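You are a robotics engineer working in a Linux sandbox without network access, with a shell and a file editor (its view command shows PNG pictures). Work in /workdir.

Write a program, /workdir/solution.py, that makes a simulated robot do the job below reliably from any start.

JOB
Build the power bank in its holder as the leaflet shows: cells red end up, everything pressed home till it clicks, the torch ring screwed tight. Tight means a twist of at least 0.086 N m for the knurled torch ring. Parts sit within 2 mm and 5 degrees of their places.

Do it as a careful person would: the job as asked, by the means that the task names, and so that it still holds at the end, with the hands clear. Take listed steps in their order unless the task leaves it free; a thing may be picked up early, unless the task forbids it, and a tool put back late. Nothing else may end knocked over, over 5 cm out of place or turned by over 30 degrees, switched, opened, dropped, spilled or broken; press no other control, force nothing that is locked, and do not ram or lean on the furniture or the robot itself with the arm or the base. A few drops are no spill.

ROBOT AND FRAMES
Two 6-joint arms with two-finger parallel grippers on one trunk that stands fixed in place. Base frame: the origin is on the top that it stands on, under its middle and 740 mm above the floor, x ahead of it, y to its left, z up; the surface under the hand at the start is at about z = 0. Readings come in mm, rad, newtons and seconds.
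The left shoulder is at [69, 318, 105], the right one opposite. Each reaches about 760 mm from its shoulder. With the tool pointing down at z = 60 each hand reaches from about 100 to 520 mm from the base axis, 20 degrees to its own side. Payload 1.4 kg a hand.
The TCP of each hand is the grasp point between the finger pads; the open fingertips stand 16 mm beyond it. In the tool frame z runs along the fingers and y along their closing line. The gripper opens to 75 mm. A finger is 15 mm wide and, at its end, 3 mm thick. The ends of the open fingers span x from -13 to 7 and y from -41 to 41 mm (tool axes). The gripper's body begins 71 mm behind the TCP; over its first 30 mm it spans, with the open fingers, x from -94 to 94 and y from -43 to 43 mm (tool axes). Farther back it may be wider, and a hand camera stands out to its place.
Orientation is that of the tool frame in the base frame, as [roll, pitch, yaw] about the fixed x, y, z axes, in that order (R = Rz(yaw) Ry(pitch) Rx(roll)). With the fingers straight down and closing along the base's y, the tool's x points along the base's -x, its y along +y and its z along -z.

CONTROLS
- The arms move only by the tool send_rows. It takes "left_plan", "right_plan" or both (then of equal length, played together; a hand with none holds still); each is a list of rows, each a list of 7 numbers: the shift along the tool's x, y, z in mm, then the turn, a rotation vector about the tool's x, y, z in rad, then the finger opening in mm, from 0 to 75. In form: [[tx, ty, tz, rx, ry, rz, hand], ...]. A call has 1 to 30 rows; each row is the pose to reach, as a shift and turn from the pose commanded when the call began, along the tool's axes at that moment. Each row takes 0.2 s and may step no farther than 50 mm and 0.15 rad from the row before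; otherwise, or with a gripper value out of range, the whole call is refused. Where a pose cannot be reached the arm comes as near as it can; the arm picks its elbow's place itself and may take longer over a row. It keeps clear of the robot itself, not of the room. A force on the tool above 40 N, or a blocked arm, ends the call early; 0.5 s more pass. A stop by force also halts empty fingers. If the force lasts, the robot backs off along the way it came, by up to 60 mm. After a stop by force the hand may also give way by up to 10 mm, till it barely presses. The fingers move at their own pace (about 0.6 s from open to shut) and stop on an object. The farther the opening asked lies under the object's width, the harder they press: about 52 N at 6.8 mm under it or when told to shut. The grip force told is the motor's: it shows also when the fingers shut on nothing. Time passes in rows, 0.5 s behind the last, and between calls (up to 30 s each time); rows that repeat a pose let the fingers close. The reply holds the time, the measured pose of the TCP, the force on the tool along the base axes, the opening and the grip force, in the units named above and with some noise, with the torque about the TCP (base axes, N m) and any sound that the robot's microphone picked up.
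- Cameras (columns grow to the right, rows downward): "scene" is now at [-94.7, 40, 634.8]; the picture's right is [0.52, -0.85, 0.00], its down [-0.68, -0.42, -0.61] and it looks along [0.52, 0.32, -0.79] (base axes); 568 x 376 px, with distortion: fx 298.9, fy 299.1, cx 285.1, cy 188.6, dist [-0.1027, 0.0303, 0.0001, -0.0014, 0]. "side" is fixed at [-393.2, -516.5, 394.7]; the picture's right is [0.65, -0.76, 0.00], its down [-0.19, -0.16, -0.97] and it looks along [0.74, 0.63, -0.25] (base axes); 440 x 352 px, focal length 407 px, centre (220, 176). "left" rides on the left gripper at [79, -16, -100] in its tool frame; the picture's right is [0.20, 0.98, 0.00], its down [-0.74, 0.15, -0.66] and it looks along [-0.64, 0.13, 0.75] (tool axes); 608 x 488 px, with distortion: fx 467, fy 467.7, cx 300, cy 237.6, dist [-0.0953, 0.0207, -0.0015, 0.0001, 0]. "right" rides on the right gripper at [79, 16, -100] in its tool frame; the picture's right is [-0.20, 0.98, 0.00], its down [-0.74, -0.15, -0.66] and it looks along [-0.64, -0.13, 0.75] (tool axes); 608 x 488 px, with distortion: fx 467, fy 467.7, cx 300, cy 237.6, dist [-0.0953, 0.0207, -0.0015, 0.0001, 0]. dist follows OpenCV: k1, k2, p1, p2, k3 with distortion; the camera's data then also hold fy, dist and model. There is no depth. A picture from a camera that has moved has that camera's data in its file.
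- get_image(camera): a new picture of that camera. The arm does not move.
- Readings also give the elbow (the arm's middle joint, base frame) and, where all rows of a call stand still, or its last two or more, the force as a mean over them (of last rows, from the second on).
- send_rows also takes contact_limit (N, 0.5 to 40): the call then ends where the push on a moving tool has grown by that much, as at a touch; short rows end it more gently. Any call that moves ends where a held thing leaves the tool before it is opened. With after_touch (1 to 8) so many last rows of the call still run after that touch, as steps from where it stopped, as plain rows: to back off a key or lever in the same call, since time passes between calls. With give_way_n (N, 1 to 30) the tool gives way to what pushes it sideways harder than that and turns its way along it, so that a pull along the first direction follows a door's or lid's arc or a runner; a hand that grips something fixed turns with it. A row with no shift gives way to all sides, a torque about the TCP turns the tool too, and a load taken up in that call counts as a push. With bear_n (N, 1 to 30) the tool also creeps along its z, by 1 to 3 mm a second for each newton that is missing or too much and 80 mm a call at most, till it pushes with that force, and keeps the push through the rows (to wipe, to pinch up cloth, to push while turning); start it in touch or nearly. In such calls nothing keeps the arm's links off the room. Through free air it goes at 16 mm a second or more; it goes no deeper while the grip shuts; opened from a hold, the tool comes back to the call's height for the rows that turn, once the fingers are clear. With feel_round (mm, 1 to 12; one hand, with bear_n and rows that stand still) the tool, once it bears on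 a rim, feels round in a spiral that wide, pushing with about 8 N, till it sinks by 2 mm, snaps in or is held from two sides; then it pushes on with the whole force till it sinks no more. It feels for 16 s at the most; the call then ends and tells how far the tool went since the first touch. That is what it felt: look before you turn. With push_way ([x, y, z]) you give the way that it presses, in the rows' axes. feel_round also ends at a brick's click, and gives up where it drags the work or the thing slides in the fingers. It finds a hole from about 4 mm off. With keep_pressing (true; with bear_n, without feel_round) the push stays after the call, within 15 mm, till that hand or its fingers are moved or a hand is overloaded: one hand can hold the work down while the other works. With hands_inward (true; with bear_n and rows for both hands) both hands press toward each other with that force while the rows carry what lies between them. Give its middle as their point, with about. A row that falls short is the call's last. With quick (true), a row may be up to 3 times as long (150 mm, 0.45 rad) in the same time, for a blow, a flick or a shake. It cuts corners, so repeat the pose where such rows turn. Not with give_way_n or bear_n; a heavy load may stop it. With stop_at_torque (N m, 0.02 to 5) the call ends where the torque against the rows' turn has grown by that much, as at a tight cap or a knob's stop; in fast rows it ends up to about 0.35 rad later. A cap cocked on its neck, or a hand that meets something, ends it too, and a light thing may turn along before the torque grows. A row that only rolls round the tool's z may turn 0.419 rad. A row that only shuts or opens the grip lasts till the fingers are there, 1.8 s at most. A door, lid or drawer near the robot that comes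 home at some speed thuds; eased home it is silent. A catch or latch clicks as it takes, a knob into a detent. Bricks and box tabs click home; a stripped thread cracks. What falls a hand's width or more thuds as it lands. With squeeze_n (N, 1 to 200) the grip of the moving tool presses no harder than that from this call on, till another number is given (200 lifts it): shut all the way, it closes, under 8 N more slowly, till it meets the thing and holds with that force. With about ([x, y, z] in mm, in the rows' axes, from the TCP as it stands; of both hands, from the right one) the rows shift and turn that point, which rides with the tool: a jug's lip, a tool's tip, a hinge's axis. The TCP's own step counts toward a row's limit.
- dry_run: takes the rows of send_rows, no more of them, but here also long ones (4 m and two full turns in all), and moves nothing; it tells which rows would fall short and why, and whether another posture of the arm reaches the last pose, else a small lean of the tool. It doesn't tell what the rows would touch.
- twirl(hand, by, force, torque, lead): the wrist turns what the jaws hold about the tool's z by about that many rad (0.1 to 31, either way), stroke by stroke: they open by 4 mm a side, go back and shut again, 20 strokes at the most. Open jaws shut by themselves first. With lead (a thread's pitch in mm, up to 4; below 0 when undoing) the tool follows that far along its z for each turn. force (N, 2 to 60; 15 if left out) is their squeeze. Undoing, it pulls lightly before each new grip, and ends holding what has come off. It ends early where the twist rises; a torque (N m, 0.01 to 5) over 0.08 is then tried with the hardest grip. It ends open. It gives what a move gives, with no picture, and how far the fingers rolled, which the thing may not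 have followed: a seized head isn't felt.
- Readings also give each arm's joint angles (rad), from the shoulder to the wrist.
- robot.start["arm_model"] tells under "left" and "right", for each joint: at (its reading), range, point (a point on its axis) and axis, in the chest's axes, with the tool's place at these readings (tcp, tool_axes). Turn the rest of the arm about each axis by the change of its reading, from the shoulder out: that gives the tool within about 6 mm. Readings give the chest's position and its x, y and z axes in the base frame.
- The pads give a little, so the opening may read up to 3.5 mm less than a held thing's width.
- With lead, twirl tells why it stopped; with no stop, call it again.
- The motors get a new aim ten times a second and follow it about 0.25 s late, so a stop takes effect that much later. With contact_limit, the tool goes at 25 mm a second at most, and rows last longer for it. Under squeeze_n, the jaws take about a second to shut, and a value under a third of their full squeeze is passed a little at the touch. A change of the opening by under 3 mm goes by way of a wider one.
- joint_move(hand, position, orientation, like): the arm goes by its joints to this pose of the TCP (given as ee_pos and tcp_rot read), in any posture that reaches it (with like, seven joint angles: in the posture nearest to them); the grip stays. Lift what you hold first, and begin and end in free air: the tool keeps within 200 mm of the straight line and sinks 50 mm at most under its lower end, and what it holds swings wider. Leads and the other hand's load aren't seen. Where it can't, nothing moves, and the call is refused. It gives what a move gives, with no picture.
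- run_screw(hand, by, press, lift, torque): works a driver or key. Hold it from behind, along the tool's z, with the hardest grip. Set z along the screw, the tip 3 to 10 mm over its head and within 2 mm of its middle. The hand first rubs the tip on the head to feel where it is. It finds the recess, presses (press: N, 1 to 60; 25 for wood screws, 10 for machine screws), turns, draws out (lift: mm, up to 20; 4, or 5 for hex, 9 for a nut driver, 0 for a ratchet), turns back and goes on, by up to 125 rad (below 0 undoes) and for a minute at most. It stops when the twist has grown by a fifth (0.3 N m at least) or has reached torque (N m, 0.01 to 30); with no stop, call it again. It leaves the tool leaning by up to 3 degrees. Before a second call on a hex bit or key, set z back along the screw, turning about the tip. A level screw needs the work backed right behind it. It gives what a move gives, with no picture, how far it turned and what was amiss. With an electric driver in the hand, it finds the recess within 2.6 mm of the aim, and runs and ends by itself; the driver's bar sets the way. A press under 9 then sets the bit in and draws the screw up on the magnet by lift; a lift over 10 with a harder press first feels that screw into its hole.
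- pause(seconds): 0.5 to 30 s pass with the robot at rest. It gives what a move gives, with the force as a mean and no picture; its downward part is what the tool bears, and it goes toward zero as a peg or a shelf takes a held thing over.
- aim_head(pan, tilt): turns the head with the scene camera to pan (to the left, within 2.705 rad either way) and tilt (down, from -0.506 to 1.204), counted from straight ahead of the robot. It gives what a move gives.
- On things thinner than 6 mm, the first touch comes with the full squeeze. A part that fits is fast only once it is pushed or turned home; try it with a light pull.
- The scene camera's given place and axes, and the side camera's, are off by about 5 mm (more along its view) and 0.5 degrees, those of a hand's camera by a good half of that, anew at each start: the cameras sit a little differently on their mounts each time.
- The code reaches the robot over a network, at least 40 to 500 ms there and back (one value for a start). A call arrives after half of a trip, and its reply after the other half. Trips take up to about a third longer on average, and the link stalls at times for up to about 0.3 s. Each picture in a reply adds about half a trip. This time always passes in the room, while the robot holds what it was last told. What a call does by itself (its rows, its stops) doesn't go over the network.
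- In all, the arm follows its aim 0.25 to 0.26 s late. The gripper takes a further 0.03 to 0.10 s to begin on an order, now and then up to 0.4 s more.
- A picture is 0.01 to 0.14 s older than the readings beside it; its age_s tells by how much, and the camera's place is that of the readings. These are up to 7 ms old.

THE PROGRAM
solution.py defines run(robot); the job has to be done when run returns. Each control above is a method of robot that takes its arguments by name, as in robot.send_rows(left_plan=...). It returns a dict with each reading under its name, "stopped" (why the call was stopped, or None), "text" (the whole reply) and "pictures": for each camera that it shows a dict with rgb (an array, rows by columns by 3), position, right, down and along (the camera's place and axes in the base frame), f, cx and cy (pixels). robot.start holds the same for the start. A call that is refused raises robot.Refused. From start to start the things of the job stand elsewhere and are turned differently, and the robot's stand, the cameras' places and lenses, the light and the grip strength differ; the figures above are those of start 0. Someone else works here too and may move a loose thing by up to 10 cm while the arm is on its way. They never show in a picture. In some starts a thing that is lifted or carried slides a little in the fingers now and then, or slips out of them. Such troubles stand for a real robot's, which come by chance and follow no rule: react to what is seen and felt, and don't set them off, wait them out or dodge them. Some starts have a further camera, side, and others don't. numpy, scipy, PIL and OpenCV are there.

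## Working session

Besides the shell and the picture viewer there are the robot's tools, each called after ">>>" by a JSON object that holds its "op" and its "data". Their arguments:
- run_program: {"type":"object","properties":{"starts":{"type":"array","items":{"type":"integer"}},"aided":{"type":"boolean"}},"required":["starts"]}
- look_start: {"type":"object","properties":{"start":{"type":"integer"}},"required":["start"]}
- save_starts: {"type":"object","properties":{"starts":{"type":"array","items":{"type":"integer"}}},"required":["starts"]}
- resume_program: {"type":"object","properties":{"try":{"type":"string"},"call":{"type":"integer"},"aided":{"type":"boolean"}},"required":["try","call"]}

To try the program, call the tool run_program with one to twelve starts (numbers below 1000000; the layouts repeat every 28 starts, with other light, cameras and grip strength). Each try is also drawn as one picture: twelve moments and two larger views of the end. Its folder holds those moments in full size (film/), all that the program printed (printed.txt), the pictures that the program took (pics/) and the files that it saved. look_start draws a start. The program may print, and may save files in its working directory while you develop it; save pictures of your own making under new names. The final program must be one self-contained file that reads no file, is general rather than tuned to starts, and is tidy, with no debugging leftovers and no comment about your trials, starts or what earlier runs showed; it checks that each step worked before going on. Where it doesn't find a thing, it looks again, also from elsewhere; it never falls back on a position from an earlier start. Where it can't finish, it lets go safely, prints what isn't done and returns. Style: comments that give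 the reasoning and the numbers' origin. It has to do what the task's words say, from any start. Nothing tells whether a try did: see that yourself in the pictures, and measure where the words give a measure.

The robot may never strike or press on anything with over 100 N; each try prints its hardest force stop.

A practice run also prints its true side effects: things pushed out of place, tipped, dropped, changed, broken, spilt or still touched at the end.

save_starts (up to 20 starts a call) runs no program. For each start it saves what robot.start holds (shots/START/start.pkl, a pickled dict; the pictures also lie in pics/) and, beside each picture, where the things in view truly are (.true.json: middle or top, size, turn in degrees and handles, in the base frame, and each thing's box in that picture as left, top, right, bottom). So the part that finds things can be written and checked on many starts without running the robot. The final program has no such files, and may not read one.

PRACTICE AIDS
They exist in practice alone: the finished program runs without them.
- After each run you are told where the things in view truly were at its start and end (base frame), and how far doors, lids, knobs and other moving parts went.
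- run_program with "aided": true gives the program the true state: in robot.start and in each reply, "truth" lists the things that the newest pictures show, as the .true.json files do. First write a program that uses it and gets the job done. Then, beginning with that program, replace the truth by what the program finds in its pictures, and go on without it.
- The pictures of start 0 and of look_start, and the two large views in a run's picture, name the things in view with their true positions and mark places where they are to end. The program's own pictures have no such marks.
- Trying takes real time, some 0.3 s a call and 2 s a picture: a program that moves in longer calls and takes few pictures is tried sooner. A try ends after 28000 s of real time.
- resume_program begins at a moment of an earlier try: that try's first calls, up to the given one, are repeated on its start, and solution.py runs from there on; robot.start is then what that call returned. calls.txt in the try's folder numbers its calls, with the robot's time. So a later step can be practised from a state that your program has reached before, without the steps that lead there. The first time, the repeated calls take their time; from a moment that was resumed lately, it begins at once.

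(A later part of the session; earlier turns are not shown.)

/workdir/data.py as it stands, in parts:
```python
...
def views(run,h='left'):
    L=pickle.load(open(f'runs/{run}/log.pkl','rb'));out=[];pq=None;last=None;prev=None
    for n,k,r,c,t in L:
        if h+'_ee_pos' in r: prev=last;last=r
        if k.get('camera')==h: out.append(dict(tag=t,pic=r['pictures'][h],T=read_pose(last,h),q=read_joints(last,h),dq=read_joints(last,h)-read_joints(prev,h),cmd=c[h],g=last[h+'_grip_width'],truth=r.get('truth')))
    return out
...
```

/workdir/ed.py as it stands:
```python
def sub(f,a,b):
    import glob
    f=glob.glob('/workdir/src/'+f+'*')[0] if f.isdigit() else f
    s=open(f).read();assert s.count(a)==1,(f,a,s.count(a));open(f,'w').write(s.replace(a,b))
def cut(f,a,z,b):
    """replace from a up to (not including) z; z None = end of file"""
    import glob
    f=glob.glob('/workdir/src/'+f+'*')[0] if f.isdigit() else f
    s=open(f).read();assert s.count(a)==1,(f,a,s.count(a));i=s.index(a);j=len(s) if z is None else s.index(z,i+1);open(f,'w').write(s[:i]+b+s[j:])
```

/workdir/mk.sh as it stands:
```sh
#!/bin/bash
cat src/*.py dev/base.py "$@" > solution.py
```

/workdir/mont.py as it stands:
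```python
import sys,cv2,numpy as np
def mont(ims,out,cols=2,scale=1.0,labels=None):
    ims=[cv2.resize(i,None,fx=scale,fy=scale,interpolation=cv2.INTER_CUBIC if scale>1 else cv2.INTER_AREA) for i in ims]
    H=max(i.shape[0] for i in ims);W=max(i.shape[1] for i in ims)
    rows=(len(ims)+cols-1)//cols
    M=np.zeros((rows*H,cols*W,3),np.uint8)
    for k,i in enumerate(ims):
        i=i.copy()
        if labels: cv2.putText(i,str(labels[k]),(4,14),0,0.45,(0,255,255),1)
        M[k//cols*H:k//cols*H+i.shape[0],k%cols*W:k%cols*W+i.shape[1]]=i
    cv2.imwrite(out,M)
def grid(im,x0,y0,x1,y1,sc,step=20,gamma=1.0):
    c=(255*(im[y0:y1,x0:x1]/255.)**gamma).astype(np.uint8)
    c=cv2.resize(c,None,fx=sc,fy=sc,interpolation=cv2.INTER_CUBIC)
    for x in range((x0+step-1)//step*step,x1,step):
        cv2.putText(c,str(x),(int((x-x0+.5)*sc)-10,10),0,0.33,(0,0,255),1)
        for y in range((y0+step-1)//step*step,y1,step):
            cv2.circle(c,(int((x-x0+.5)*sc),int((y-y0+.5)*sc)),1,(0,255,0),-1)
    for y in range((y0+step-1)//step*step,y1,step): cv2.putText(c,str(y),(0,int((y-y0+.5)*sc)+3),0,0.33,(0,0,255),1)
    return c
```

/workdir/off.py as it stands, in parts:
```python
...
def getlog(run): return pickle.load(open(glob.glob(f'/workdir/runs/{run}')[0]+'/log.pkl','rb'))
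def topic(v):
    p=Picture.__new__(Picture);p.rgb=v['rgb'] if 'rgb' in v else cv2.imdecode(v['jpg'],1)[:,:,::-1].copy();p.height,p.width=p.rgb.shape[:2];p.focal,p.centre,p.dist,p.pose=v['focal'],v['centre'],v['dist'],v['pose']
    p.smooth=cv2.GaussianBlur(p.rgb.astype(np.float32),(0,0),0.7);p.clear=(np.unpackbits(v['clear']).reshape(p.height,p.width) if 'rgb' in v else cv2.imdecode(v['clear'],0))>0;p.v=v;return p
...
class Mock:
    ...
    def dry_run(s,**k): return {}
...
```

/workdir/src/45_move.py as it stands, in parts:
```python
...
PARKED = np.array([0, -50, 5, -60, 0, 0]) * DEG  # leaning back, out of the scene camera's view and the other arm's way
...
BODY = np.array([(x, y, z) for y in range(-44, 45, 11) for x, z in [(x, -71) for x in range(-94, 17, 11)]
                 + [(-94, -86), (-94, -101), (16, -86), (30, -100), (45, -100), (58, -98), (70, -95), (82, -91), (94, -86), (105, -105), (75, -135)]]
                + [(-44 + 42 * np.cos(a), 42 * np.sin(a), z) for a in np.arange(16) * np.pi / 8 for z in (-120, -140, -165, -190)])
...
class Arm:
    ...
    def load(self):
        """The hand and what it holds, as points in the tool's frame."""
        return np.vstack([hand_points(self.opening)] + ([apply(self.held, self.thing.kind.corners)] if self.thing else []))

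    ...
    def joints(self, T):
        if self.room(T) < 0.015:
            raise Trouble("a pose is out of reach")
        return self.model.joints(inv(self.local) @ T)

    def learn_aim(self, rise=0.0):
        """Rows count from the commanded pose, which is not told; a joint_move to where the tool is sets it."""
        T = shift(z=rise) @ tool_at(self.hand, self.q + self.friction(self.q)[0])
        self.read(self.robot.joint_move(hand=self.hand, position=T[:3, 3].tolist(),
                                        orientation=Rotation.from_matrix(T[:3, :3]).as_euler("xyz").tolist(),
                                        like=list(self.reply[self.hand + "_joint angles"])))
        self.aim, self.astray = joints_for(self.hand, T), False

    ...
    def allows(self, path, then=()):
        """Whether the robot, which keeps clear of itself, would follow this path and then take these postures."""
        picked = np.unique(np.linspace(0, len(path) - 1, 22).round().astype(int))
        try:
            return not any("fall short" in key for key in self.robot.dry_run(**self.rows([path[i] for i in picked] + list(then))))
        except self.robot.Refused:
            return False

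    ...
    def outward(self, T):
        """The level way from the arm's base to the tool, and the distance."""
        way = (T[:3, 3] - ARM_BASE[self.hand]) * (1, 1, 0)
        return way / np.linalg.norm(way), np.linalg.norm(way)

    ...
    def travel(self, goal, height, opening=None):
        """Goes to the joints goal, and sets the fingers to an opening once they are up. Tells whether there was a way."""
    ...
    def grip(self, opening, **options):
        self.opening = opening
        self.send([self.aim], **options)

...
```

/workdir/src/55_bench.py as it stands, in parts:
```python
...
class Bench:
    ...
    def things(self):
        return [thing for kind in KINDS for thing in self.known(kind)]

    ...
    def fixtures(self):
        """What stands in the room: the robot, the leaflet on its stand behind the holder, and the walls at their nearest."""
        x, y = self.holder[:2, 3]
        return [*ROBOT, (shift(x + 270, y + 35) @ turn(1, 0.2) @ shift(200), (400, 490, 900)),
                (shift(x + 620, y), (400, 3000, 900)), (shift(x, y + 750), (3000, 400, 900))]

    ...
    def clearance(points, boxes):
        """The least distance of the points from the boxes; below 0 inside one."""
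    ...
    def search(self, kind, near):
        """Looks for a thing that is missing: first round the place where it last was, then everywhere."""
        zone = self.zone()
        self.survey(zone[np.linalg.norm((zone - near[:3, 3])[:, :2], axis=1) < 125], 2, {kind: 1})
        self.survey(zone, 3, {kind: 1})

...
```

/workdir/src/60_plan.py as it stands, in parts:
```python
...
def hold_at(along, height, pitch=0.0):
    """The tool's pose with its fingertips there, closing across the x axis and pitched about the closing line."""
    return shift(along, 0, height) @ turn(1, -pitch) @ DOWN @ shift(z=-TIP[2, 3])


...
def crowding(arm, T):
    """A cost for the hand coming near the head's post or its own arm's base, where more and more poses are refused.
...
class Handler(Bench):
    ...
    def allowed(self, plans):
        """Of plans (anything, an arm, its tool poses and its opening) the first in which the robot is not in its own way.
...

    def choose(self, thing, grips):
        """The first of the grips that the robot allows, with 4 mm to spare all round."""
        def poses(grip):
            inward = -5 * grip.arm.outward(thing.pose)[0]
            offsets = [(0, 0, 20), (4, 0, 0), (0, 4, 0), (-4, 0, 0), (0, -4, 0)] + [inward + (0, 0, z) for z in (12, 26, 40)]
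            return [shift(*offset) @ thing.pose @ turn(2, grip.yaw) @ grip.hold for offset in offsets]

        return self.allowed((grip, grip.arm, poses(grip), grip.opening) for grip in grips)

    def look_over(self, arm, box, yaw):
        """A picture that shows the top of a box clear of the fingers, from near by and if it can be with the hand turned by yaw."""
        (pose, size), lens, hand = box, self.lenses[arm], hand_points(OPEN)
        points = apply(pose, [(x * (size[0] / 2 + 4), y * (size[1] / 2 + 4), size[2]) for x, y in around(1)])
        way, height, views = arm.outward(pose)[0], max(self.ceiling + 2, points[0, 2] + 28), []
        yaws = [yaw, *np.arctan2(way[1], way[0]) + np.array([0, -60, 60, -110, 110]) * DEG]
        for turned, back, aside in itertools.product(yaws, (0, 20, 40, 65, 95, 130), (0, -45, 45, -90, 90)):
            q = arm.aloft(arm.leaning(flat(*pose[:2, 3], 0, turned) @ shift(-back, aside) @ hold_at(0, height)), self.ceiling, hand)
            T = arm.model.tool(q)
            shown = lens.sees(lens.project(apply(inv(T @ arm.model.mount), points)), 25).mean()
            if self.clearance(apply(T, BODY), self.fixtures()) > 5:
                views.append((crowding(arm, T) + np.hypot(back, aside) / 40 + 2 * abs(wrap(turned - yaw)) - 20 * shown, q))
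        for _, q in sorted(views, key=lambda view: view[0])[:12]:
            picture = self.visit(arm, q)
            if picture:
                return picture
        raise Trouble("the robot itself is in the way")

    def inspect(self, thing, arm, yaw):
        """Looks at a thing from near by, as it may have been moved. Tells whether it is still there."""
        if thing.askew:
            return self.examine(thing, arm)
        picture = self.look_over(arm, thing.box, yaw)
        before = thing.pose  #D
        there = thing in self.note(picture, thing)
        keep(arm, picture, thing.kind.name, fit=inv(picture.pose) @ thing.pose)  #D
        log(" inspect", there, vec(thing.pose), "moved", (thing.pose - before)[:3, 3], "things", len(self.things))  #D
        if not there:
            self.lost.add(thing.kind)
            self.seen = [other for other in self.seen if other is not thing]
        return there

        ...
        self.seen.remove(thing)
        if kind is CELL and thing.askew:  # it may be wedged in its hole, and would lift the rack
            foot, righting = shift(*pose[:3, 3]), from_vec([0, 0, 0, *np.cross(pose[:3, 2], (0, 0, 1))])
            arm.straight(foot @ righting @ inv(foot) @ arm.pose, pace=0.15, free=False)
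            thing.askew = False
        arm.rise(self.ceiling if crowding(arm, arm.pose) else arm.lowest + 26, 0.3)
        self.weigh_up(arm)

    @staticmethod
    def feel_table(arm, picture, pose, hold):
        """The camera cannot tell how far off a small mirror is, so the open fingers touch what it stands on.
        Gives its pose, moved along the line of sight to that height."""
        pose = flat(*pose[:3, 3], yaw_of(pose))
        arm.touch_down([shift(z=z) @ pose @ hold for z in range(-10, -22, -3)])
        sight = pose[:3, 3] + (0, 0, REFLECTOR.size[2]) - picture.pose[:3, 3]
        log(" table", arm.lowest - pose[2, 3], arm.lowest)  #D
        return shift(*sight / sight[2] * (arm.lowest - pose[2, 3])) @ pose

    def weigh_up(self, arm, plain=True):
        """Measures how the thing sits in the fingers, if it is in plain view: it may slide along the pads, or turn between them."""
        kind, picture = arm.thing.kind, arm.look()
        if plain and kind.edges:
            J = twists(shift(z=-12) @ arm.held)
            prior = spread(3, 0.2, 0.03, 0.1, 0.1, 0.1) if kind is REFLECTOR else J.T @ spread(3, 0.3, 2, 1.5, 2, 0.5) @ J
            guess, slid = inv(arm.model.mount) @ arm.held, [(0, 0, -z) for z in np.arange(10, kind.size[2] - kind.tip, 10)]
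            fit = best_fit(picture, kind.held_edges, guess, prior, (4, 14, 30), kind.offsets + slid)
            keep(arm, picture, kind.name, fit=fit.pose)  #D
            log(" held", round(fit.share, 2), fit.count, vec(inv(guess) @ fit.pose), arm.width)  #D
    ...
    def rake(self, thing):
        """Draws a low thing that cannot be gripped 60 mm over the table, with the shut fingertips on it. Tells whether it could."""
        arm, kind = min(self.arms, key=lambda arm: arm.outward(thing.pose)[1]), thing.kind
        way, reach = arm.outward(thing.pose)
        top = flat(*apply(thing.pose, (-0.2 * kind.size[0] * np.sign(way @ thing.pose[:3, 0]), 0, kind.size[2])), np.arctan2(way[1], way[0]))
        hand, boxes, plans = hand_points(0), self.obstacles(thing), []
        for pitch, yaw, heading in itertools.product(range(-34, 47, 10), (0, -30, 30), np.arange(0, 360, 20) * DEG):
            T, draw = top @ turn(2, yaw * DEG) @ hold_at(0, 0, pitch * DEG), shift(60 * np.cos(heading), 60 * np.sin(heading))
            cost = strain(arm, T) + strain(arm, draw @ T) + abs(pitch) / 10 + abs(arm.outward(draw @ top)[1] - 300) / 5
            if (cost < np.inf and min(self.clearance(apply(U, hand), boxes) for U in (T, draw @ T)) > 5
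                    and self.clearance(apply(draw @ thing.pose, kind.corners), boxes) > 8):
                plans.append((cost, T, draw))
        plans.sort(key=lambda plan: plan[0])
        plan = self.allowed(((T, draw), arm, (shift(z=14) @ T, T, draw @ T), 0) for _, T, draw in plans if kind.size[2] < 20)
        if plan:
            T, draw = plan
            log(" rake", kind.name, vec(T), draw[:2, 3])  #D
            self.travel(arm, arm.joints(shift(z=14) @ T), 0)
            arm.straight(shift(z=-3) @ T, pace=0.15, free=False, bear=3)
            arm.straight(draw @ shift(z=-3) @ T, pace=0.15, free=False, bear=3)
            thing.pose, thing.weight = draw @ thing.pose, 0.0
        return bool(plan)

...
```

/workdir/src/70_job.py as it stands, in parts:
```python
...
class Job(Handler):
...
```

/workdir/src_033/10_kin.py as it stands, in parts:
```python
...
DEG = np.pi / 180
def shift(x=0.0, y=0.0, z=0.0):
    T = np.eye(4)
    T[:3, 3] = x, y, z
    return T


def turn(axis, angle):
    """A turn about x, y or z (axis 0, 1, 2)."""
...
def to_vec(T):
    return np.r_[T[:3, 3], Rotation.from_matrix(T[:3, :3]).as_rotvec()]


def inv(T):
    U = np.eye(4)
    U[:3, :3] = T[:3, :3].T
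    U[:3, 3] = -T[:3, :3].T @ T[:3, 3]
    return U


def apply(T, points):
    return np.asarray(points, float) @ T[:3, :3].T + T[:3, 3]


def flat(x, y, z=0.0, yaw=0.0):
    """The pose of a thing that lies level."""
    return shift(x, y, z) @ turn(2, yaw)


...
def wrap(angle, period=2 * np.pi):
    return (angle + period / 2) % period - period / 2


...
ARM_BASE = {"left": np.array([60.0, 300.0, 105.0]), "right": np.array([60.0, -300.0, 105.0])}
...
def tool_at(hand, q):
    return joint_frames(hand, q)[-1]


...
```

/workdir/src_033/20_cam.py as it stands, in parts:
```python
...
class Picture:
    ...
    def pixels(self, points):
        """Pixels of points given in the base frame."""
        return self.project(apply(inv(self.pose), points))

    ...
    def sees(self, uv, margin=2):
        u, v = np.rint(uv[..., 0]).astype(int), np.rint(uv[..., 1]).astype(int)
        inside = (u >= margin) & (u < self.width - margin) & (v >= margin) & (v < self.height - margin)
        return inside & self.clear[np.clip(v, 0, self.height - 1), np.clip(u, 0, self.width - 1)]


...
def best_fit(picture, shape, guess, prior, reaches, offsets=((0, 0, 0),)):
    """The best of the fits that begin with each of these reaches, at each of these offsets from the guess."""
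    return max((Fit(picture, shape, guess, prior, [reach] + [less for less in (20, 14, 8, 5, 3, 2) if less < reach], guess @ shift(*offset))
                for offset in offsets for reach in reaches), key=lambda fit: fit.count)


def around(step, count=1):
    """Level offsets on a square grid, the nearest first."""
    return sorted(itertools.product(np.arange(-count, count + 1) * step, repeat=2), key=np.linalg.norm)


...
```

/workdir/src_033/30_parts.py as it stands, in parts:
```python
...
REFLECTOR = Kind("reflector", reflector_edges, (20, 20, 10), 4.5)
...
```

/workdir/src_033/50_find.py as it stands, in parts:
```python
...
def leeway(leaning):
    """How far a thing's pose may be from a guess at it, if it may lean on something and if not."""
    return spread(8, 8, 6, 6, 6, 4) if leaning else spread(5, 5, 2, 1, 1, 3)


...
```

View /workdir/v/b.png

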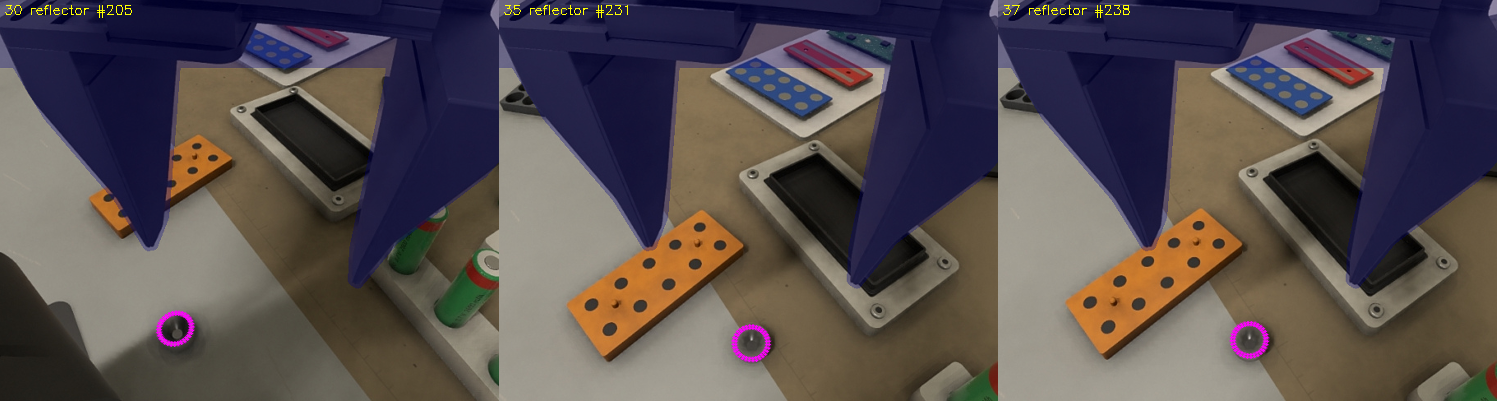

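View /workdir/v/a.png

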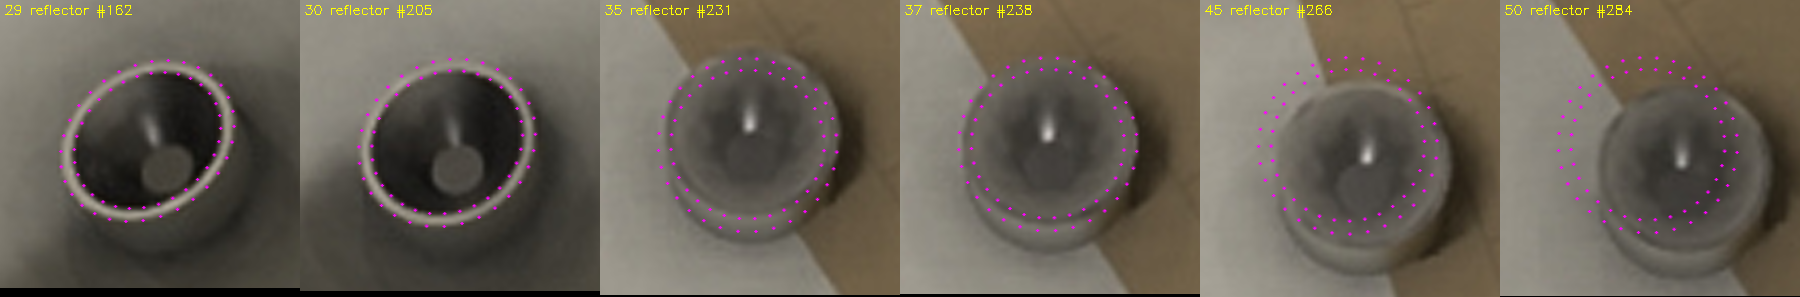

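```bash
cd /workdir && cat > t50.py <<'E'
from off import *
import sys
rows=[]
for run in sorted(glob.glob('runs/03[0-6]_*')):
    try: L,V=getlog(run[5:]);H,th=pickle.load(open(run+'/things.pkl','rb'))
    except Exception as e: continue
    R=[T for n,T in th if n=='reflector']
    if not R: continue
    T0=flat(*R[0][:2,3]);moved=False
    for i,v in enumerate(V):
        if v['tag']=='reflector' and v['width']<25:
            if '036_start15' in run: T0=flat(215,393)
            else: break
        if v['width']<60 or v['tag'] in('fix','holder'): continue
        eye=apply(inv(T0),v['pose'][:3,3])
        if not 190<np.linalg.norm(eye)<330: continue
        p=topic(v)
        if not p.sees(p.pixels(apply(T0,REFLECTOR.corners)),8).all(): continue
        f=best_fit(p,reflector_edges,inv(p.pose)@T0,leeway(False),(4,8),around(3))
        rows.append((np.arctan2(np.hypot(*eye[:2]),eye[2]-10)/DEG,np.linalg.norm(eye),f.share,run[5:],i))
for r in sorted(rows): print('%.0f/%.0f:%.2f'%r[:3],*(r[3:] if r[2]<0.7 else ()),end=' | ')
E
python t50.py
```

```text
10/318:1.00 | 17/260:0.75 | 18/246:0.52 032_start38 160 | 19/246:0.59 032_start38 167 | 19/247:0.56 032_start38 173 | 19/247:0.56 032_start38 170 | 20/231:0.38 036_start15 85 | 20/233:0.42 036_start15 54 | 20/233:0.48 036_start15 45 | 20/235:0.42 036_start15 82 | 20/233:0.41 036_start15 50 | 21/233:0.39 036_start15 76 | 21/234:0.36 036_start15 62 | 21/233:0.38 036_start15 37 | 21/232:0.44 036_start15 70 | 21/234:0.42 036_start15 87 | 21/232:0.44 036_start15 35 | 21/329:0.86 | 23/253:0.73 | 23/252:0.70 | 23/253:0.72 | 23/252:0.75 | 23/252:0.75 | 23/253:0.70 | 23/253:0.75 | 23/253:0.72 | 24/255:0.72 | 24/255:0.77 | 24/249:0.53 033_start38 240 | 24/251:0.61 033_start38 243 | 24/256:0.67 032_start38 174 | 24/256:0.77 | 24/250:0.58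 033_start38 245 | 24/250:0.58 033_start38 237 | 24/251:0.64 033_start38 249 | 24/250:0.62 033_start38 239 | 24/250:0.47 033_start38 230 | 24/251:0.64 033_start38 247 | 25/250:0.58 033_start38 235 | 25/250:0.53 032_start38 158 | 25/250:0.62 032_start38 171 | 25/250:0.70 | 26/234:0.77 | 26/241:0.81 | 27/262:0.80 | 29/297:0.97 | 29/247:1.00 | 29/296:0.98 | 29/246:1.00 | 30/301:0.97 | 31/301:0.95 | 31/251:0.86 | 31/254:1.00 | 32/254:1.00 | 32/261:1.00 | 32/257:0.95 | 33/253:0.81 | 33/255:1.00 | 33/256:1.00 | 33/256:0.94 | 33/254:1.00 | 33/255:1.00 | 33/256:1.00 | 34/256:1.00 | 34/254:1.00 | 39/273:0.59 031_start12 42 | 39/269:0.70 | 39/275:0.56 031_start12 45 | 44/296:0.88 | 45/301:0.73 | 47/301:0.95 | 49/321:0.83 | 
```

```bash
cd /workdir && grep -v 'dry_run' runs/036_start13/log.txt | sed -n 12,40p | cut -c1-330; cat t49.py; grep -i refl dump.txt | cut -c1-150 | head -30
```

```text
cal 0.86 1.0 114 [ 0.26 -1.12 -0.11 -0.12 -0.28 -0.23]
errors left [ 0.4 -0.1 -0.1 -0.3 -0.4  0.   0.2  0.1  0.   0.6  0.2 -0.4 -0.2  0.   0.4 -0.7 -0.1 -0.4  0.   0.2 -0.3 -0.2 -0.3  0.1  0.2 -1.  -1.5  0.4  0.3 -0.2] [314.51 428.55   0.     0.     0.    90.42]
 surveyed [1, 1, 1, 1, 1, 1, 1, 2, 11, 0, 1, 1]
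=== refl t 164.6 call 88
 inspect True [138.13 313.24  -1.17  -0.47   0.27   0.  ] moved [ 0.05 -1.98  2.34] things 22
 make way reflector
 inspect True [138.96 314.6   -1.57  -0.3    0.39   0.  ] moved [ 0.83  1.36 -0.4 ] things 22
TROUBLE the reflector cannot be gripped where it lies [('persist', 2213), ('cycle', 2297), ('fetch', 1927), ('make_way', 1891)]
 inspect True [138.62 314.01  -1.36  -0.21   0.44   0.  ] moved [-0.35 -0.59  0.21] things 22
 make way reflector
 inspect True [137.78 314.15  -0.86  -0.29   0.23   0.  ] moved [-0.83  0.14  0.5 ] things 22
 rake reflector [ 140.9   320.2    22.92   50.76 -138.3    15.52] [ 10.42 -59.09]
   # 699 send_rows {'left hand out of reach, approached as far as the arm can': "row 12 (row 12: the arm would meet the robot's body; short by 18.0 mm and 0.0 rad)"}
TROUBLE the arm was stopped: left hand out of reach, approached as far as the arm can [('persist', 2213), ('cycle', 2297), ('fetch', 1927), ('make_way', 1890), ('rake', 1874), ('travel', 1306), ('travel', 972), ('follow', 866), ('send', 825)]
 inspect True [138.78 314.15  -1.75  -0.27   0.47   0.  ] moved [ 1.    0.   -0.89] things 22
 make way reflector
 inspect True [138.6  313.4   -1.32  -0.39   0.33  -0.  ] moved [-0.18 -0.75  0.43] things 22
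 rake reflector [ 141.81  319.39   22.46   49.98 -138.54   15.28] [ 10.42 -59.09]
   # 996 send_rows {'left hand out of reach, approached as far as the arm can': "row 12 (row 12: the arm would meet the robot's body; short by 7.0 mm and 0.0 rad)"}
TROUBLE the arm was stopped: left hand out of reach, approached as far as the arm can [('persist', 2213), ('cycle', 2297), ('fetch', 1927), ('make_way', 1890), ('rake', 1874), ('travel', 1306), ('travel', 972), ('follow', 866), ('send', 825)]
 inspect True [138.23 313.95  -1.34  -0.43   0.25   0.  ] moved [-0.37  0.55 -0.02] things 22
 make way reflector
Traceback (most recent call last):
  File "solution.py", line 2286, in run
    try: main(Rec(robot))
         ~~~~^^^^^^^^^^^^
  File "solution.py", line 2302, in main
    attempt('refl',cycle,STEPS[-2]);attempt('blue down',cycle,STEPS[0]);attempt('blue in',j.put_in,STEPS[0])
    ~~~~~~~^^^^^^^^^^^^^^^^^^^^^^^^
from t16 import *
for r,az in ((110,-63),(81,13),(94,25),(125,39),(118,-34)):
    b=bench(flat(315,330,0,90*DEG),Job);del b.arms[1];b.busy=b.arms[0];b.built=[Thing(COVER,shift(z=88))]
    th=Thing(REFLECTOR,flat(60+r*np.cos(az*DEG),300+r*np.sin(az*DEG)));b.seen=[th]
    goals=[b.holder@p@shift(z=8) for p in b.places(STEPS[-2])]
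    for steep in (False,True): print(r,az,[f"{g.cost:.0f} p{np.arctan2(g.hold[0,2],-g.hold[2,2])/DEG:.0f} y{wrap(g.yaw-az*DEG)/DEG:.0f}" for g in b.grips(th,b.turnings(REFLECTOR,b.free_spots(REFLECTOR)[:5]) if steep else goals,steep)[:9]])
    torch reflector (549.0, 168.0, 5.0) [20.0, 20.0, 10.0] 77.0 0 [0.0, 10.0] {}
    torch reflector (240.0, -418.0, 5.0) [20.0, 20.0, 10.0] 93.0 0 [0.0, 10.0] {}
    torch reflector (209.0, -44.0, 5.0) [20.0, 20.0, 10.0] -111.0 0 [0.0, 10.0] {}
    torch reflector (509.0, 237.0, 5.0) [20.0, 20.0, 10.0] -67.0 0 [0.0, 10.0] {}
    torch reflector (193.0, 231.0, 5.0) [20.0, 20.0, 10.0] 72.0 0 [0.0, 10.0] {}
    torch reflector (406.0, 141.0, 5.0) [20.0, 20.0, 10.0] 126.0 0 [0.0, 10.0] {}
    torch reflector (461.0, -176.0, 5.0) [20.0, 20.0, 10.0] -55.0 0 [0.0, 10.0] {}
    torch reflector (376.0, -37.0, 5.0) [20.0, 20.0, 10.0] 169.0 0 [0.0, 10.0] {}
    torch reflector (351.0, -10.0, 5.0) [20.0, 20.0, 10.0] -121.0 0 [0.0, 10.0] {}
    torch reflector (399.0, 10.0, 5.0) [20.0, 20.0, 10.0] -39.0 0 [0.0, 10.0] {}
    torch reflector (110.0, 202.0, 5.0) [20.0, 20.0, 10.0] -51.0 0 [0.0, 10.0] {}
    torch reflector (440.0, -20.0, 5.0) [20.0, 20.0, 10.0] 129.0 0 [0.0, 10.0] {}
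    torch reflector (201.0, 263.0, 5.0) [20.0, 20.0, 10.0] -50.0 0 [0.0, 10.0] {}
    torch reflector (139.0, 318.0, 5.0) [20.0, 20.0, 10.0] -35.0 0 [0.0, 10.0] {}
    torch reflector (205.0, 258.0, 5.0) [20.0, 20.0, 10.0] -45.0 0 [0.0, 10.0] {}
    torch reflector (145.0, 340.0, 5.0) [20.0, 20.0, 10.0] 33.0 0 [0.0, 10.0] {}
    torch reflector (171.0, -20.0, 5.0) [20.0, 20.0, 10.0] -139.0 0 [0.0, 10.0] {}
    torch reflector (157.0, 379.0, 5.0) [20.0, 20.0, 10.0] 61.0 0 [0.0, 10.0] {}
    torch reflector (163.0, -415.0, 5.0) [20.0, 20.0, 10.0] -138.0 0 [0.0, 10.0] {}
    torch reflector (207.0, 309.0, 5.0) [20.0, 20.0, 10.0] -50.0 0 [0.0, 10.0] {}
    torch reflector (442.0, -296.0, 5.0) [20.0, 20.0, 10.0] 102.0 0 [0.0, 10.0] {}
    torch reflector (158.0, 234.0, 5.0) [20.0, 20.0, 10.0] 6.0 0 [0.0, 10.0] {}
    torch reflector (582.0, -287.0, 5.0) [20.0, 20.0, 10.0] -154.0 0 [0.0, 10.0] {}
    torch reflector (167.0, 348.0, 5.0) [20.0, 20.0, 10.0] -124.0 0 [0.0, 10.0] {}
    torch reflector (489.0, 325.0, 5.0) [20.0, 20.0, 10.0] -125.0 0 [0.0, 10.0] {}
    torch reflector (589.0, 233.0, 5.0) [20.0, 20.0, 10.0] -20.0 0 [0.0, 10.0] {}
    torch reflector (119.0, -386.0, 5.0) [20.0, 20.0, 10.0] 69.0 0 [0.0, 10.0] {}
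```

```bash
cd /workdir && cat dev/probe.py; cat t16.py; sed -n 20,100p src/10_kin.py
```

```text
import re
def main(robot):
    j=Job(robot);lg=log;globals()['log']=lambda *a:0
    for k,az,ps in ((0,-52,(0,20)),(0,40,(0,)),(1,52,(0,))):
        arm=j.arms[k];arm.learn_aim(15);j.travel(arm,PARKED)
        B=shift(*ARM_BASE[arm.hand][:2])@turn(2,az*DEG)
        P=lambda r,z,p,y:B@shift(r,0,z)@turn(2,y*DEG)@turn(1,p*DEG)@DOWN
        j.travel(arm,arm.joints(P(200,125,10,0)))
        def limit(z,p,y):
            o=inv(tool_at(arm.hand,arm.aim));rs=[200,180,170]+list(range(164,70,-4))
            r=robot.dry_run(**{arm.hand+'_plan':[[*to_vec(o@P(r,z,p,y)).tolist(),36] for r in rs]});s=next((v for k,v in r.items() if 'fall short' in k),None)
            return '  ok' if s is None else f"{rs[int(re.search(r'[0-9]+',s)[0])-1]:3d}"+('b' if "body" in s else 'j')
        for p in ps:
            for z in (20,55): lg(k,f'{az:3d} {p:2d} {z:3d}',*[limit(z,p,y) for y in range(-105,106,15)])
from off import *
import sys
def setup(f):
    H,th=pickle.load(open(f,'rb'));b=bench(H,Job);b.seen=[Thing(next(k for k in KINDS if k.name==n),T) for n,T in th]
    if b.arms[1].outward(H)[1]>540: del b.arms[1]
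    b.busy=b.arms[0];b.survey=lambda *a:0;b.take_stock();return b
def G(th,g): return f"{g.cost:.0f}{g.arm.hand[0]}"+(f"/p{np.arctan2(g.hold[0,2],-g.hold[2,2])/DEG:.0f}" if g.cost>2 else '')
if __name__=='__main__':
 for f in sys.argv[1:]:
    b=setup(f);o=[];t=time.time()
    for step in STEPS:
        pl=b.places(step);goals=[b.holder@p@shift(z=step.entries[0]-step.seat) for p in pl]
        op=[(th,b.grips(th,goals)) for th in b.known(step.kind)];op.sort(key=lambda p:p[1][0].cost if p[1] else 50)
        if op:
            th,g=op[0]
            if g: o.append(f"{step.kind.name[:3]}:{G(th,g[0])}")
            else:
                sp=b.free_spots(th.kind);sp=list(itertools.islice((s for s in sp[:150] if any(g.cost<6 for g in b.grips(Thing(th.kind,s),goals,ignored=th))),5 if th.kind.round else 20));g=b.grips(th,b.turnings(th.kind,sp),True)
                o.append(f"{step.kind.name[:3].upper()}({th.pose[0,3]:.0f},{th.pose[1,3]:.0f};{yaw_of(th.pose)/DEG:.0f}) spots {len(sp)} "+(G(th,g[0]) if g else f'NONE rake {b.rake(th)}'))
            b.seen.remove(th)
        else: o.append('MISSING '+step.kind.name)
        b.built.append(Thing(step.kind,pl[0]))
    print(f[-22:-4],vec(b.holder)[:2].round(),round(time.time()-t),' '.join(o))

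def turn(axis, angle):
    """A turn about x, y or z (axis 0, 1, 2)."""
    i, j = (axis + 1) % 3, (axis + 2) % 3
    T = np.eye(4)
    T[i, i] = T[j, j] = np.cos(angle)
    T[j, i] = np.sin(angle)
    T[i, j] = -T[j, i]
    return T


def from_vec(v):
    """The pose of a shift (first three numbers) and a rotation vector (last three)."""
    T = np.eye(4)
    T[:3, :3] = cv2.Rodrigues(np.array(v[3:6], float))[0]
    T[:3, 3] = v[:3]
    return T


def to_vec(T):
    return np.r_[T[:3, 3], Rotation.from_matrix(T[:3, :3]).as_rotvec()]


def inv(T):
    U = np.eye(4)
    U[:3, :3] = T[:3, :3].T
    U[:3, 3] = -T[:3, :3].T @ T[:3, 3]
    return U


def apply(T, points):
    return np.asarray(points, float) @ T[:3, :3].T + T[:3, 3]


def flat(x, y, z=0.0, yaw=0.0):
    """The pose of a thing that lies level."""
    return shift(x, y, z) @ turn(2, yaw)


def apart(T, U):
    """The level distance between two poses."""
    return np.linalg.norm((T - U)[:2, 3])


def yaw_of(T):
    return np.arctan2(T[1, 0], T[0, 0])


def tilt_of(T):
    return np.arccos(np.clip(abs(T[2, 2]), 0, 1))


def wrap(angle, period=2 * np.pi):
    return (angle + period / 2) % period - period / 2


DOWN = np.diag([-1.0, 1.0, -1.0, 1.0])  # the tool, fingers down and closing along y

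# ----------------------------------------------------------------------------
# The arm. Link lengths and joint ranges are those of robot.start["arm_model"].
# Joint angles here count from the posture with the upper arm upright, the
# forearm level and the fingers down, with the same signs for both arms.
# ----------------------------------------------------------------------------
ARM_BASE = {"left": np.array([60.0, 300.0, 105.0]), "right": np.array([60.0, -300.0, 105.0])}
JOINT_AXIS = (2, 1, 1, 1, 0, 2)
LINKS = (shift(20, 0, 0), shift(0, 0, 264), shift(245, 0, 60), shift(0, 0, -74), np.eye(4),
         shift(-44, 0, -166.3) @ DOWN)
STRETCHED = -np.arctan2(245, 60)  # the elbow when it is straight
JOINT_LOW = np.array([-2.58, -1.535, STRETCHED + 0.2, -3.106, -1.535, -2.059])
JOINT_HIGH = np.array([2.58, 2.059, 1.483, -0.035, 1.535, 2.059])


def joint_frames(hand, q):
    """The frame behind each of the six joints, and last the tool's."""
    T = shift(*ARM_BASE[hand])
    frames = []
    for axis, angle, link in zip(JOINT_AXIS, q, LINKS):
        T = T @ turn(axis, angle)
        frames.append(T)
        T = T @ link
    return frames + [T]
```

```bash
cd /workdir && cat > dev/probe2.py <<'E'
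import re
def main(robot):
    j=Job(robot);lg=log;globals()['log']=lambda *a:0
    for k,az,ps in ((0,13,(10,20,30,38,46)),(0,-63,(20,38))):
        arm=j.arms[k];arm.learn_aim(15);j.travel(arm,PARKED)
        B=shift(*ARM_BASE[arm.hand][:2])@turn(2,az*DEG)
        P=lambda r,z,p,y,roll=0:B@shift(r,0,z)@turn(2,y*DEG)@turn(0,roll*DEG)@hold_at(0,0,-p*DEG)
        j.travel(arm,arm.joints(P(200,110,10,0)))
        def limit(z,p,y,roll=0):
            o=inv(tool_at(arm.hand,arm.aim));rs=[200,180]+list(range(160,50,-4))
            r=robot.dry_run(**{arm.hand+'_plan':[[*to_vec(o@P(r,z,p,y,roll)).tolist(),36] for r in rs]});s=next((v for k,v in r.items() if 'fall short' in k),None)
            return '  ok' if s is None else f"{rs[int(re.search(r'[0-9]+',s)[0])-1]:3d}"+('b' if "body" in s else 'j')
        for p in ps:
            for z in (4,25,50): lg(k,f'{az:3d} {p:2d} {z:3d}',*[limit(z,p,y) for y in range(-60,76,15)])
E
./mk.sh dev/probe2.py; python t49.py
```

```text
110 -63 ['3 p-10 y33', '3 p0 y33', '5 p-10 y48', '5 p0 y48', '5 p-10 y18', '8 p0 y63', '8 p-10 y63', '9 p10 y48', '9 p10 y63']
110 -63 ['2 p-10 y33', '3 p-20 y33', '4 p-20 y18', '4 p-10 y48', '5 p0 y33', '5 p-20 y48', '5 p-30 y33', '5 p-10 y18', '5 p-30 y18']
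81 13 ['9 p-10 y32', '13 p0 y32', '15 p-10 y47', '16 p0 y32', '18 p-10 y17', '19 p0 y47', '22 p0 y47', '25 p-10 y62', '26 p10 y32']
81 13 ['7 p-20 y32', '7 p-30 y32', '8 p-40 y32', '9 p-10 y32', '10 p-30 y17', '11 p-20 y17', '12 p-40 y47', '13 p-30 y47', '14 p-20 y47']
94 25 ['6 p-10 y35', '8 p0 y35', '10 p-10 y20', '11 p-10 y50', '12 p0 y50', '15 p0 y50', '16 p-10 y65', '16 p0 y20', '17 p0 y65']
94 25 ['5 p-20 y35', '5 p-30 y35', '5 p-10 y35', '6 p-20 y20', '6 p-30 y20', '7 p-40 y35', '8 p-40 y20', '9 p-10 y20', '10 p-40 y50']
125 39 ['2 p0 y36', '2 p-10 y36', '2 p-10 y21', '2 p0 y51', '3 p-10 y51', '4 p0 y21', '4 p10 y51', '4 p0 y66', '5 p-10 y66']
125 39 ['2 p-10 y36', '2 p-10 y21', '2 p-10 y51', '3 p0 y36', '3 p-20 y21', '3 p-20 y36', '3 p-20 y51', '4 p0 y51', '4 p-20 y6']
118 -34 ['2 p0 y34', '2 p-10 y34', '3 p-10 y49', '3 p-10 y19', '4 p0 y49', '5 p10 y49', '6 p0 y64', '6 p-10 y64', '7 p0 y19']
118 -34 ['2 p-10 y34', '3 p-10 y49', '3 p-20 y19', '3 p-10 y19', '3 p0 y34', '4 p-20 y49', '4 p-20 y34', '5 p0 y49', '5 p-30 y19']
```

>>> {"op": "run_program", "data": {"starts": [13], "aided": true}}

```text
start 13: the program ran to its end; ended at 98 s after 220 calls; force stops 0; side effects: none; picture: runs/037_start13/film.png
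truly, at the start (base frame, mm): blue contact plate middle [317.0, 662.0, 13.0], turned -98.0 degrees; red contact plate middle [390.0, 649.0, 13.0], turned -102.0 degrees; torch reflector middle [139.0, 318.0, 5.0], turned -35.0 degrees; grey cell spacer middle [171.0, 622.0, 5.0], turned -135.0 degrees; lithium cell middle [278.0, 345.0, 33.0], turned -162.0 degrees; lithium cell middle [232.0, 225.0, 37.0], turned -48.0 degrees; lithium cell middle [228.0, 185.0, 37.0], turned -1.0 degrees; lithium cell middle [224.0, 145.0, 37.0], turned 46.0 degrees; lithium cell middle [421.0, 82.0, 33.0], turned 54.0 degrees; lithium cell middle [395.0, 490.0, 33.0], turned 36.0 degrees; lithium cell middle [412.0, 338.0, 33.0], turned 97.0 degrees; lithium cell middle [315.0, 213.0, 37.0], turned 107.0 degrees; lithium cell middle [321.0, 173.0, 37.0], turned 154.0 degrees; lithium cell middle [327.0, 133.0, 37.0], turned -159.0 degrees; orange cell spacer middle [416.0, 185.0, 8.0], turned 124.0 degrees; power bank board middle [166.0, 401.0, 7.0], turned -33.0 degrees
truly, at the end (base frame, mm): blue contact plate middle [317.0, 662.0, 13.0], turned -98.0 degrees; red contact plate middle [390.0, 649.0, 13.0], turned -102.0 degrees; torch reflector middle [139.0, 318.0, 5.0], turned -35.0 degrees; grey cell spacer middle [171.0, 622.0, 5.0], turned -135.0 degrees; lithium cell middle [278.0, 345.0, 33.0], turned -162.0 degrees; lithium cell middle [232.0, 225.0, 37.0], turned -48.0 degrees; lithium cell middle [228.0, 185.0, 37.0], turned -1.0 degrees; lithium cell middle [224.0, 145.0, 37.0], turned 46.0 degrees; lithium cell middle [421.0, 82.0, 33.0], turned 54.0 degrees; lithium cell middle [395.0, 490.0, 33.0], turned 36.0 degrees; lithium cell middle [412.0,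 338.0, 33.0], turned 97.0 degrees; lithium cell middle [315.0, 213.0, 37.0], turned 107.0 degrees; lithium cell middle [321.0, 173.0, 37.0], turned 154.0 degrees; lithium cell middle [327.0, 133.0, 37.0], turned -159.0 degrees; orange cell spacer middle [416.0, 185.0, 8.0], turned 124.0 degrees; power bank board middle [166.0, 401.0, 7.0], turned -33.0 degrees
```

```bash
cd /workdir && cat runs/037*/log.txt
```

```text
0  13 10   4 100b 120b 136b 140b 136b 112b  80b  84b  96b 116b
0  13 10  25 104b 112b 128b 132b 128b 100b  68b  80b 104b 116b
0  13 10  50 104b  96b 108b 112b 108b  76b  72b  88b 104b 116b
0  13 20   4 100b 116b 120b 120b 112b  92b  72b  80b  88b 100b
0  13 20  25  92b 104b 108b 108b 104b  88b  64b  72b  88b 108b
0  13 20  50  92b  84b  92b  96b  88b  68b  64b  76b  92b 108b
0  13 30   4 100b 100b  96b  96b  88b  76b  64b  76b  88b 100b
0  13 30  25  92b  92b  88b  88b  80b  72b  64b  72b  80b  96b
0  13 30  50  84b  84b  80b  84b  76b  60b  64b  68b  84b 100b
0  13 38   4  92b  88b  80b  80b  72b  64b  60b  72b  88b 100b
0  13 38  25  84b  80b  76b  76b  68b  60b  64b  72b  80b  92b
0  13 38  50  76b  76b  72b 200j 200j 200j  64b  68b  80b  92b
0  13 46   4  84b  72b  68b  64b  60b  52b  56b  72b  84b 100b
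0  13 46  25  80b  72b 200j 200j 200j 200j 200j  68b  80b  92b
0  13 46  50  76b 200j 200j 200j 200j 200j 200j 200j  76b  88b
0 -63 20   4 144b 132b 120b 120b 112b  92b  80b  72b  76b 100b
0 -63 20  25 140b 136b 128b 116b 104b  96b  88b  80b  88b 120b
0 -63 20  50 140b 136b 128b 120b 108b 100b  88b  80b  96b 124b
0 -63 38   4 180b 124b 108b 100b  88b  80b  68b  64b  56b  72b
0 -63 38  25 160b 132b 124b 116b 104b  96b  84b  76b  76b 116b
0 -63 38  50 144b 136b 128b 200j 200j 200j  88b  80b  80b 124b
```

```bash
cd /workdir && cat > e.py <<'E'
from ed import *
sub('60','''    def look_over(self, arm, box, yaw):
        """A picture that shows the top of a box clear of the fingers, from near by and if it can be with the hand turned by yaw."""''','''    def look_over(self, arm, box, yaw, slant=0):
        """A picture that shows the top of a box clear of the fingers: from near by, at least slant degrees off the vertical,
        and if it can be with the hand turned by yaw."""''')
sub('60','''            if self.clearance(apply(T, BODY), self.fixtures()) > 5:
                views.append((crowding(arm, T) + np.hypot(back, aside) / 40 + 2 * abs(wrap(turned - yaw)) - 20 * shown, q))''','''            sight = (T @ arm.model.mount)[:3, 3] - points[0]
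            steep = max(0, slant - np.arctan2(np.hypot(*sight[:2]), sight[2]) / DEG)
            if self.clearance(apply(T, BODY), self.fixtures()) > 5:
                views.append((crowding(arm, T) + np.hypot(back, aside) / 40 + 2 * abs(wrap(turned - yaw)) + steep - 20 * shown, q))''')
sub('60','''        picture = self.look_over(arm, thing.box, yaw)
''','''        picture = self.look_over(arm, thing.box, yaw, 30 * (thing.kind is REFLECTOR))  # from above its rim mirrors the dark hand
''')
cut('60','''    def choose(self, thing, grips):''','''    def look_over(''','''    @staticmethod
    def elbow_room(arm, T):
        """Tool poses 4 mm all round this one and on the way down to it."""
        inward = -5 * arm.outward(T)[0]
        offsets = [(0, 0, 20), (4, 0, 0), (0, 4, 0), (-4, 0, 0), (0, -4, 0)] + [inward + (0, 0, z) for z in (12, 26, 40)]
        return [shift(*offset) @ T for offset in offsets]

    def choose(self, thing, grips):
        """The first of the grips that the robot allows."""
        return self.allowed((grip, grip.arm, self.elbow_room(grip.arm, thing.pose @ turn(2, grip.yaw) @ grip.hold), grip.opening) for grip in grips)

''')
sub('60','''(shift(z=14) @ T, T, draw @ T), 0)''','''[*self.elbow_room(arm, T), draw @ T], 0)''')
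E
python e.py && sed -n '/def allowed/,/def look_over/p' src/60_plan.py && cat ov.sh && ./mk.sh dev/full.py && python t16.py runs/036_start13/things.pkl runs/033_start44/things.pkl
```

```text
    def allowed(self, plans):
        """Of plans (anything, an arm, its tool poses and its opening) the first in which the robot is not in its own way.
        One that is much like a refused one is passed over."""
        refused = []
        for plan, arm, poses, opening in plans:
            postures = [arm.joints(T) for T in poses if arm.room(T) > 0.02]
            if len(refused) < 30 and not any(abs(postures[0] - q).max() < 6 * DEG for q in refused):
                self.use(arm)
                if arm.can_reach(postures, opening, self.ceiling):
                    return plan
                refused.append(postures[0])
        return None

    @staticmethod
    def elbow_room(arm, T):
        """Tool poses 4 mm all round this one and on the way down to it."""
        inward = -5 * arm.outward(T)[0]
        offsets = [(0, 0, 20), (4, 0, 0), (0, 4, 0), (-4, 0, 0), (0, -4, 0)] + [inward + (0, 0, z) for z in (12, 26, 40)]
        return [shift(*offset) @ T for offset in offsets]

    def choose(self, thing, grips):
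        """The first of the grips that the robot allows."""
        return self.allowed((grip, grip.arm, self.elbow_room(grip.arm, thing.pose @ turn(2, grip.yaw) @ grip.hold), grip.opening) for grip in grips)

    def look_over(self, arm, box, yaw, slant=0):
#!/bin/bash
for r in "$@"; do echo "--- $r"; grep -E "===|TROUBLE|MISSED|make way|rake|surveyed|^end|examined|inspect False|thud|pop|crack|DROP|borne|Error" $r/log.txt | sed -E "s/=== //; s/ call / #/; s/\('persist', [0-9]+\), //; s/['()]//g; s/ contact plate| cell spacer//; s/\.[0-9]+ #/ #/" | tr -s ' '| sed -E "s, \[(put_in|cycle|fetch|drop|recover|screw).*, ,; s,the arm was stopped: stopped in ,,; s,; the commanded.*,," | cut -c1-110 | uniq -c | sed -E 's/^ +1 //; s/^ +([0-9]+) /\1x/' | tr '\n' '|'; echo; done
036_start13/things [315. 429.] 14 blu:1l gre:4l/p10 cel:0l cel:0l cel:0l cel:0l cel:0l cel:0l cel:0l cel:0l cel:0l cel:0l ora:0l red:2l boa:3l/p0 sle:8l/p21 cov:1l ref:10l/p-10 tor:1l
033_start44/things [216. 333.] 20 blu:0l gre:0l cel:0l cel:0l cel:1l cel:1l cel:1l cel:1l cel:2l cel:3l/p0 cel:4l/p10 cel:5l/p-10 ora:1l red:1l BOA(455,659;136) spots 20 9l/p0 SLE(530,7;97) spots 20 9l/p0 cov:2l ref:2l tor:2l
```

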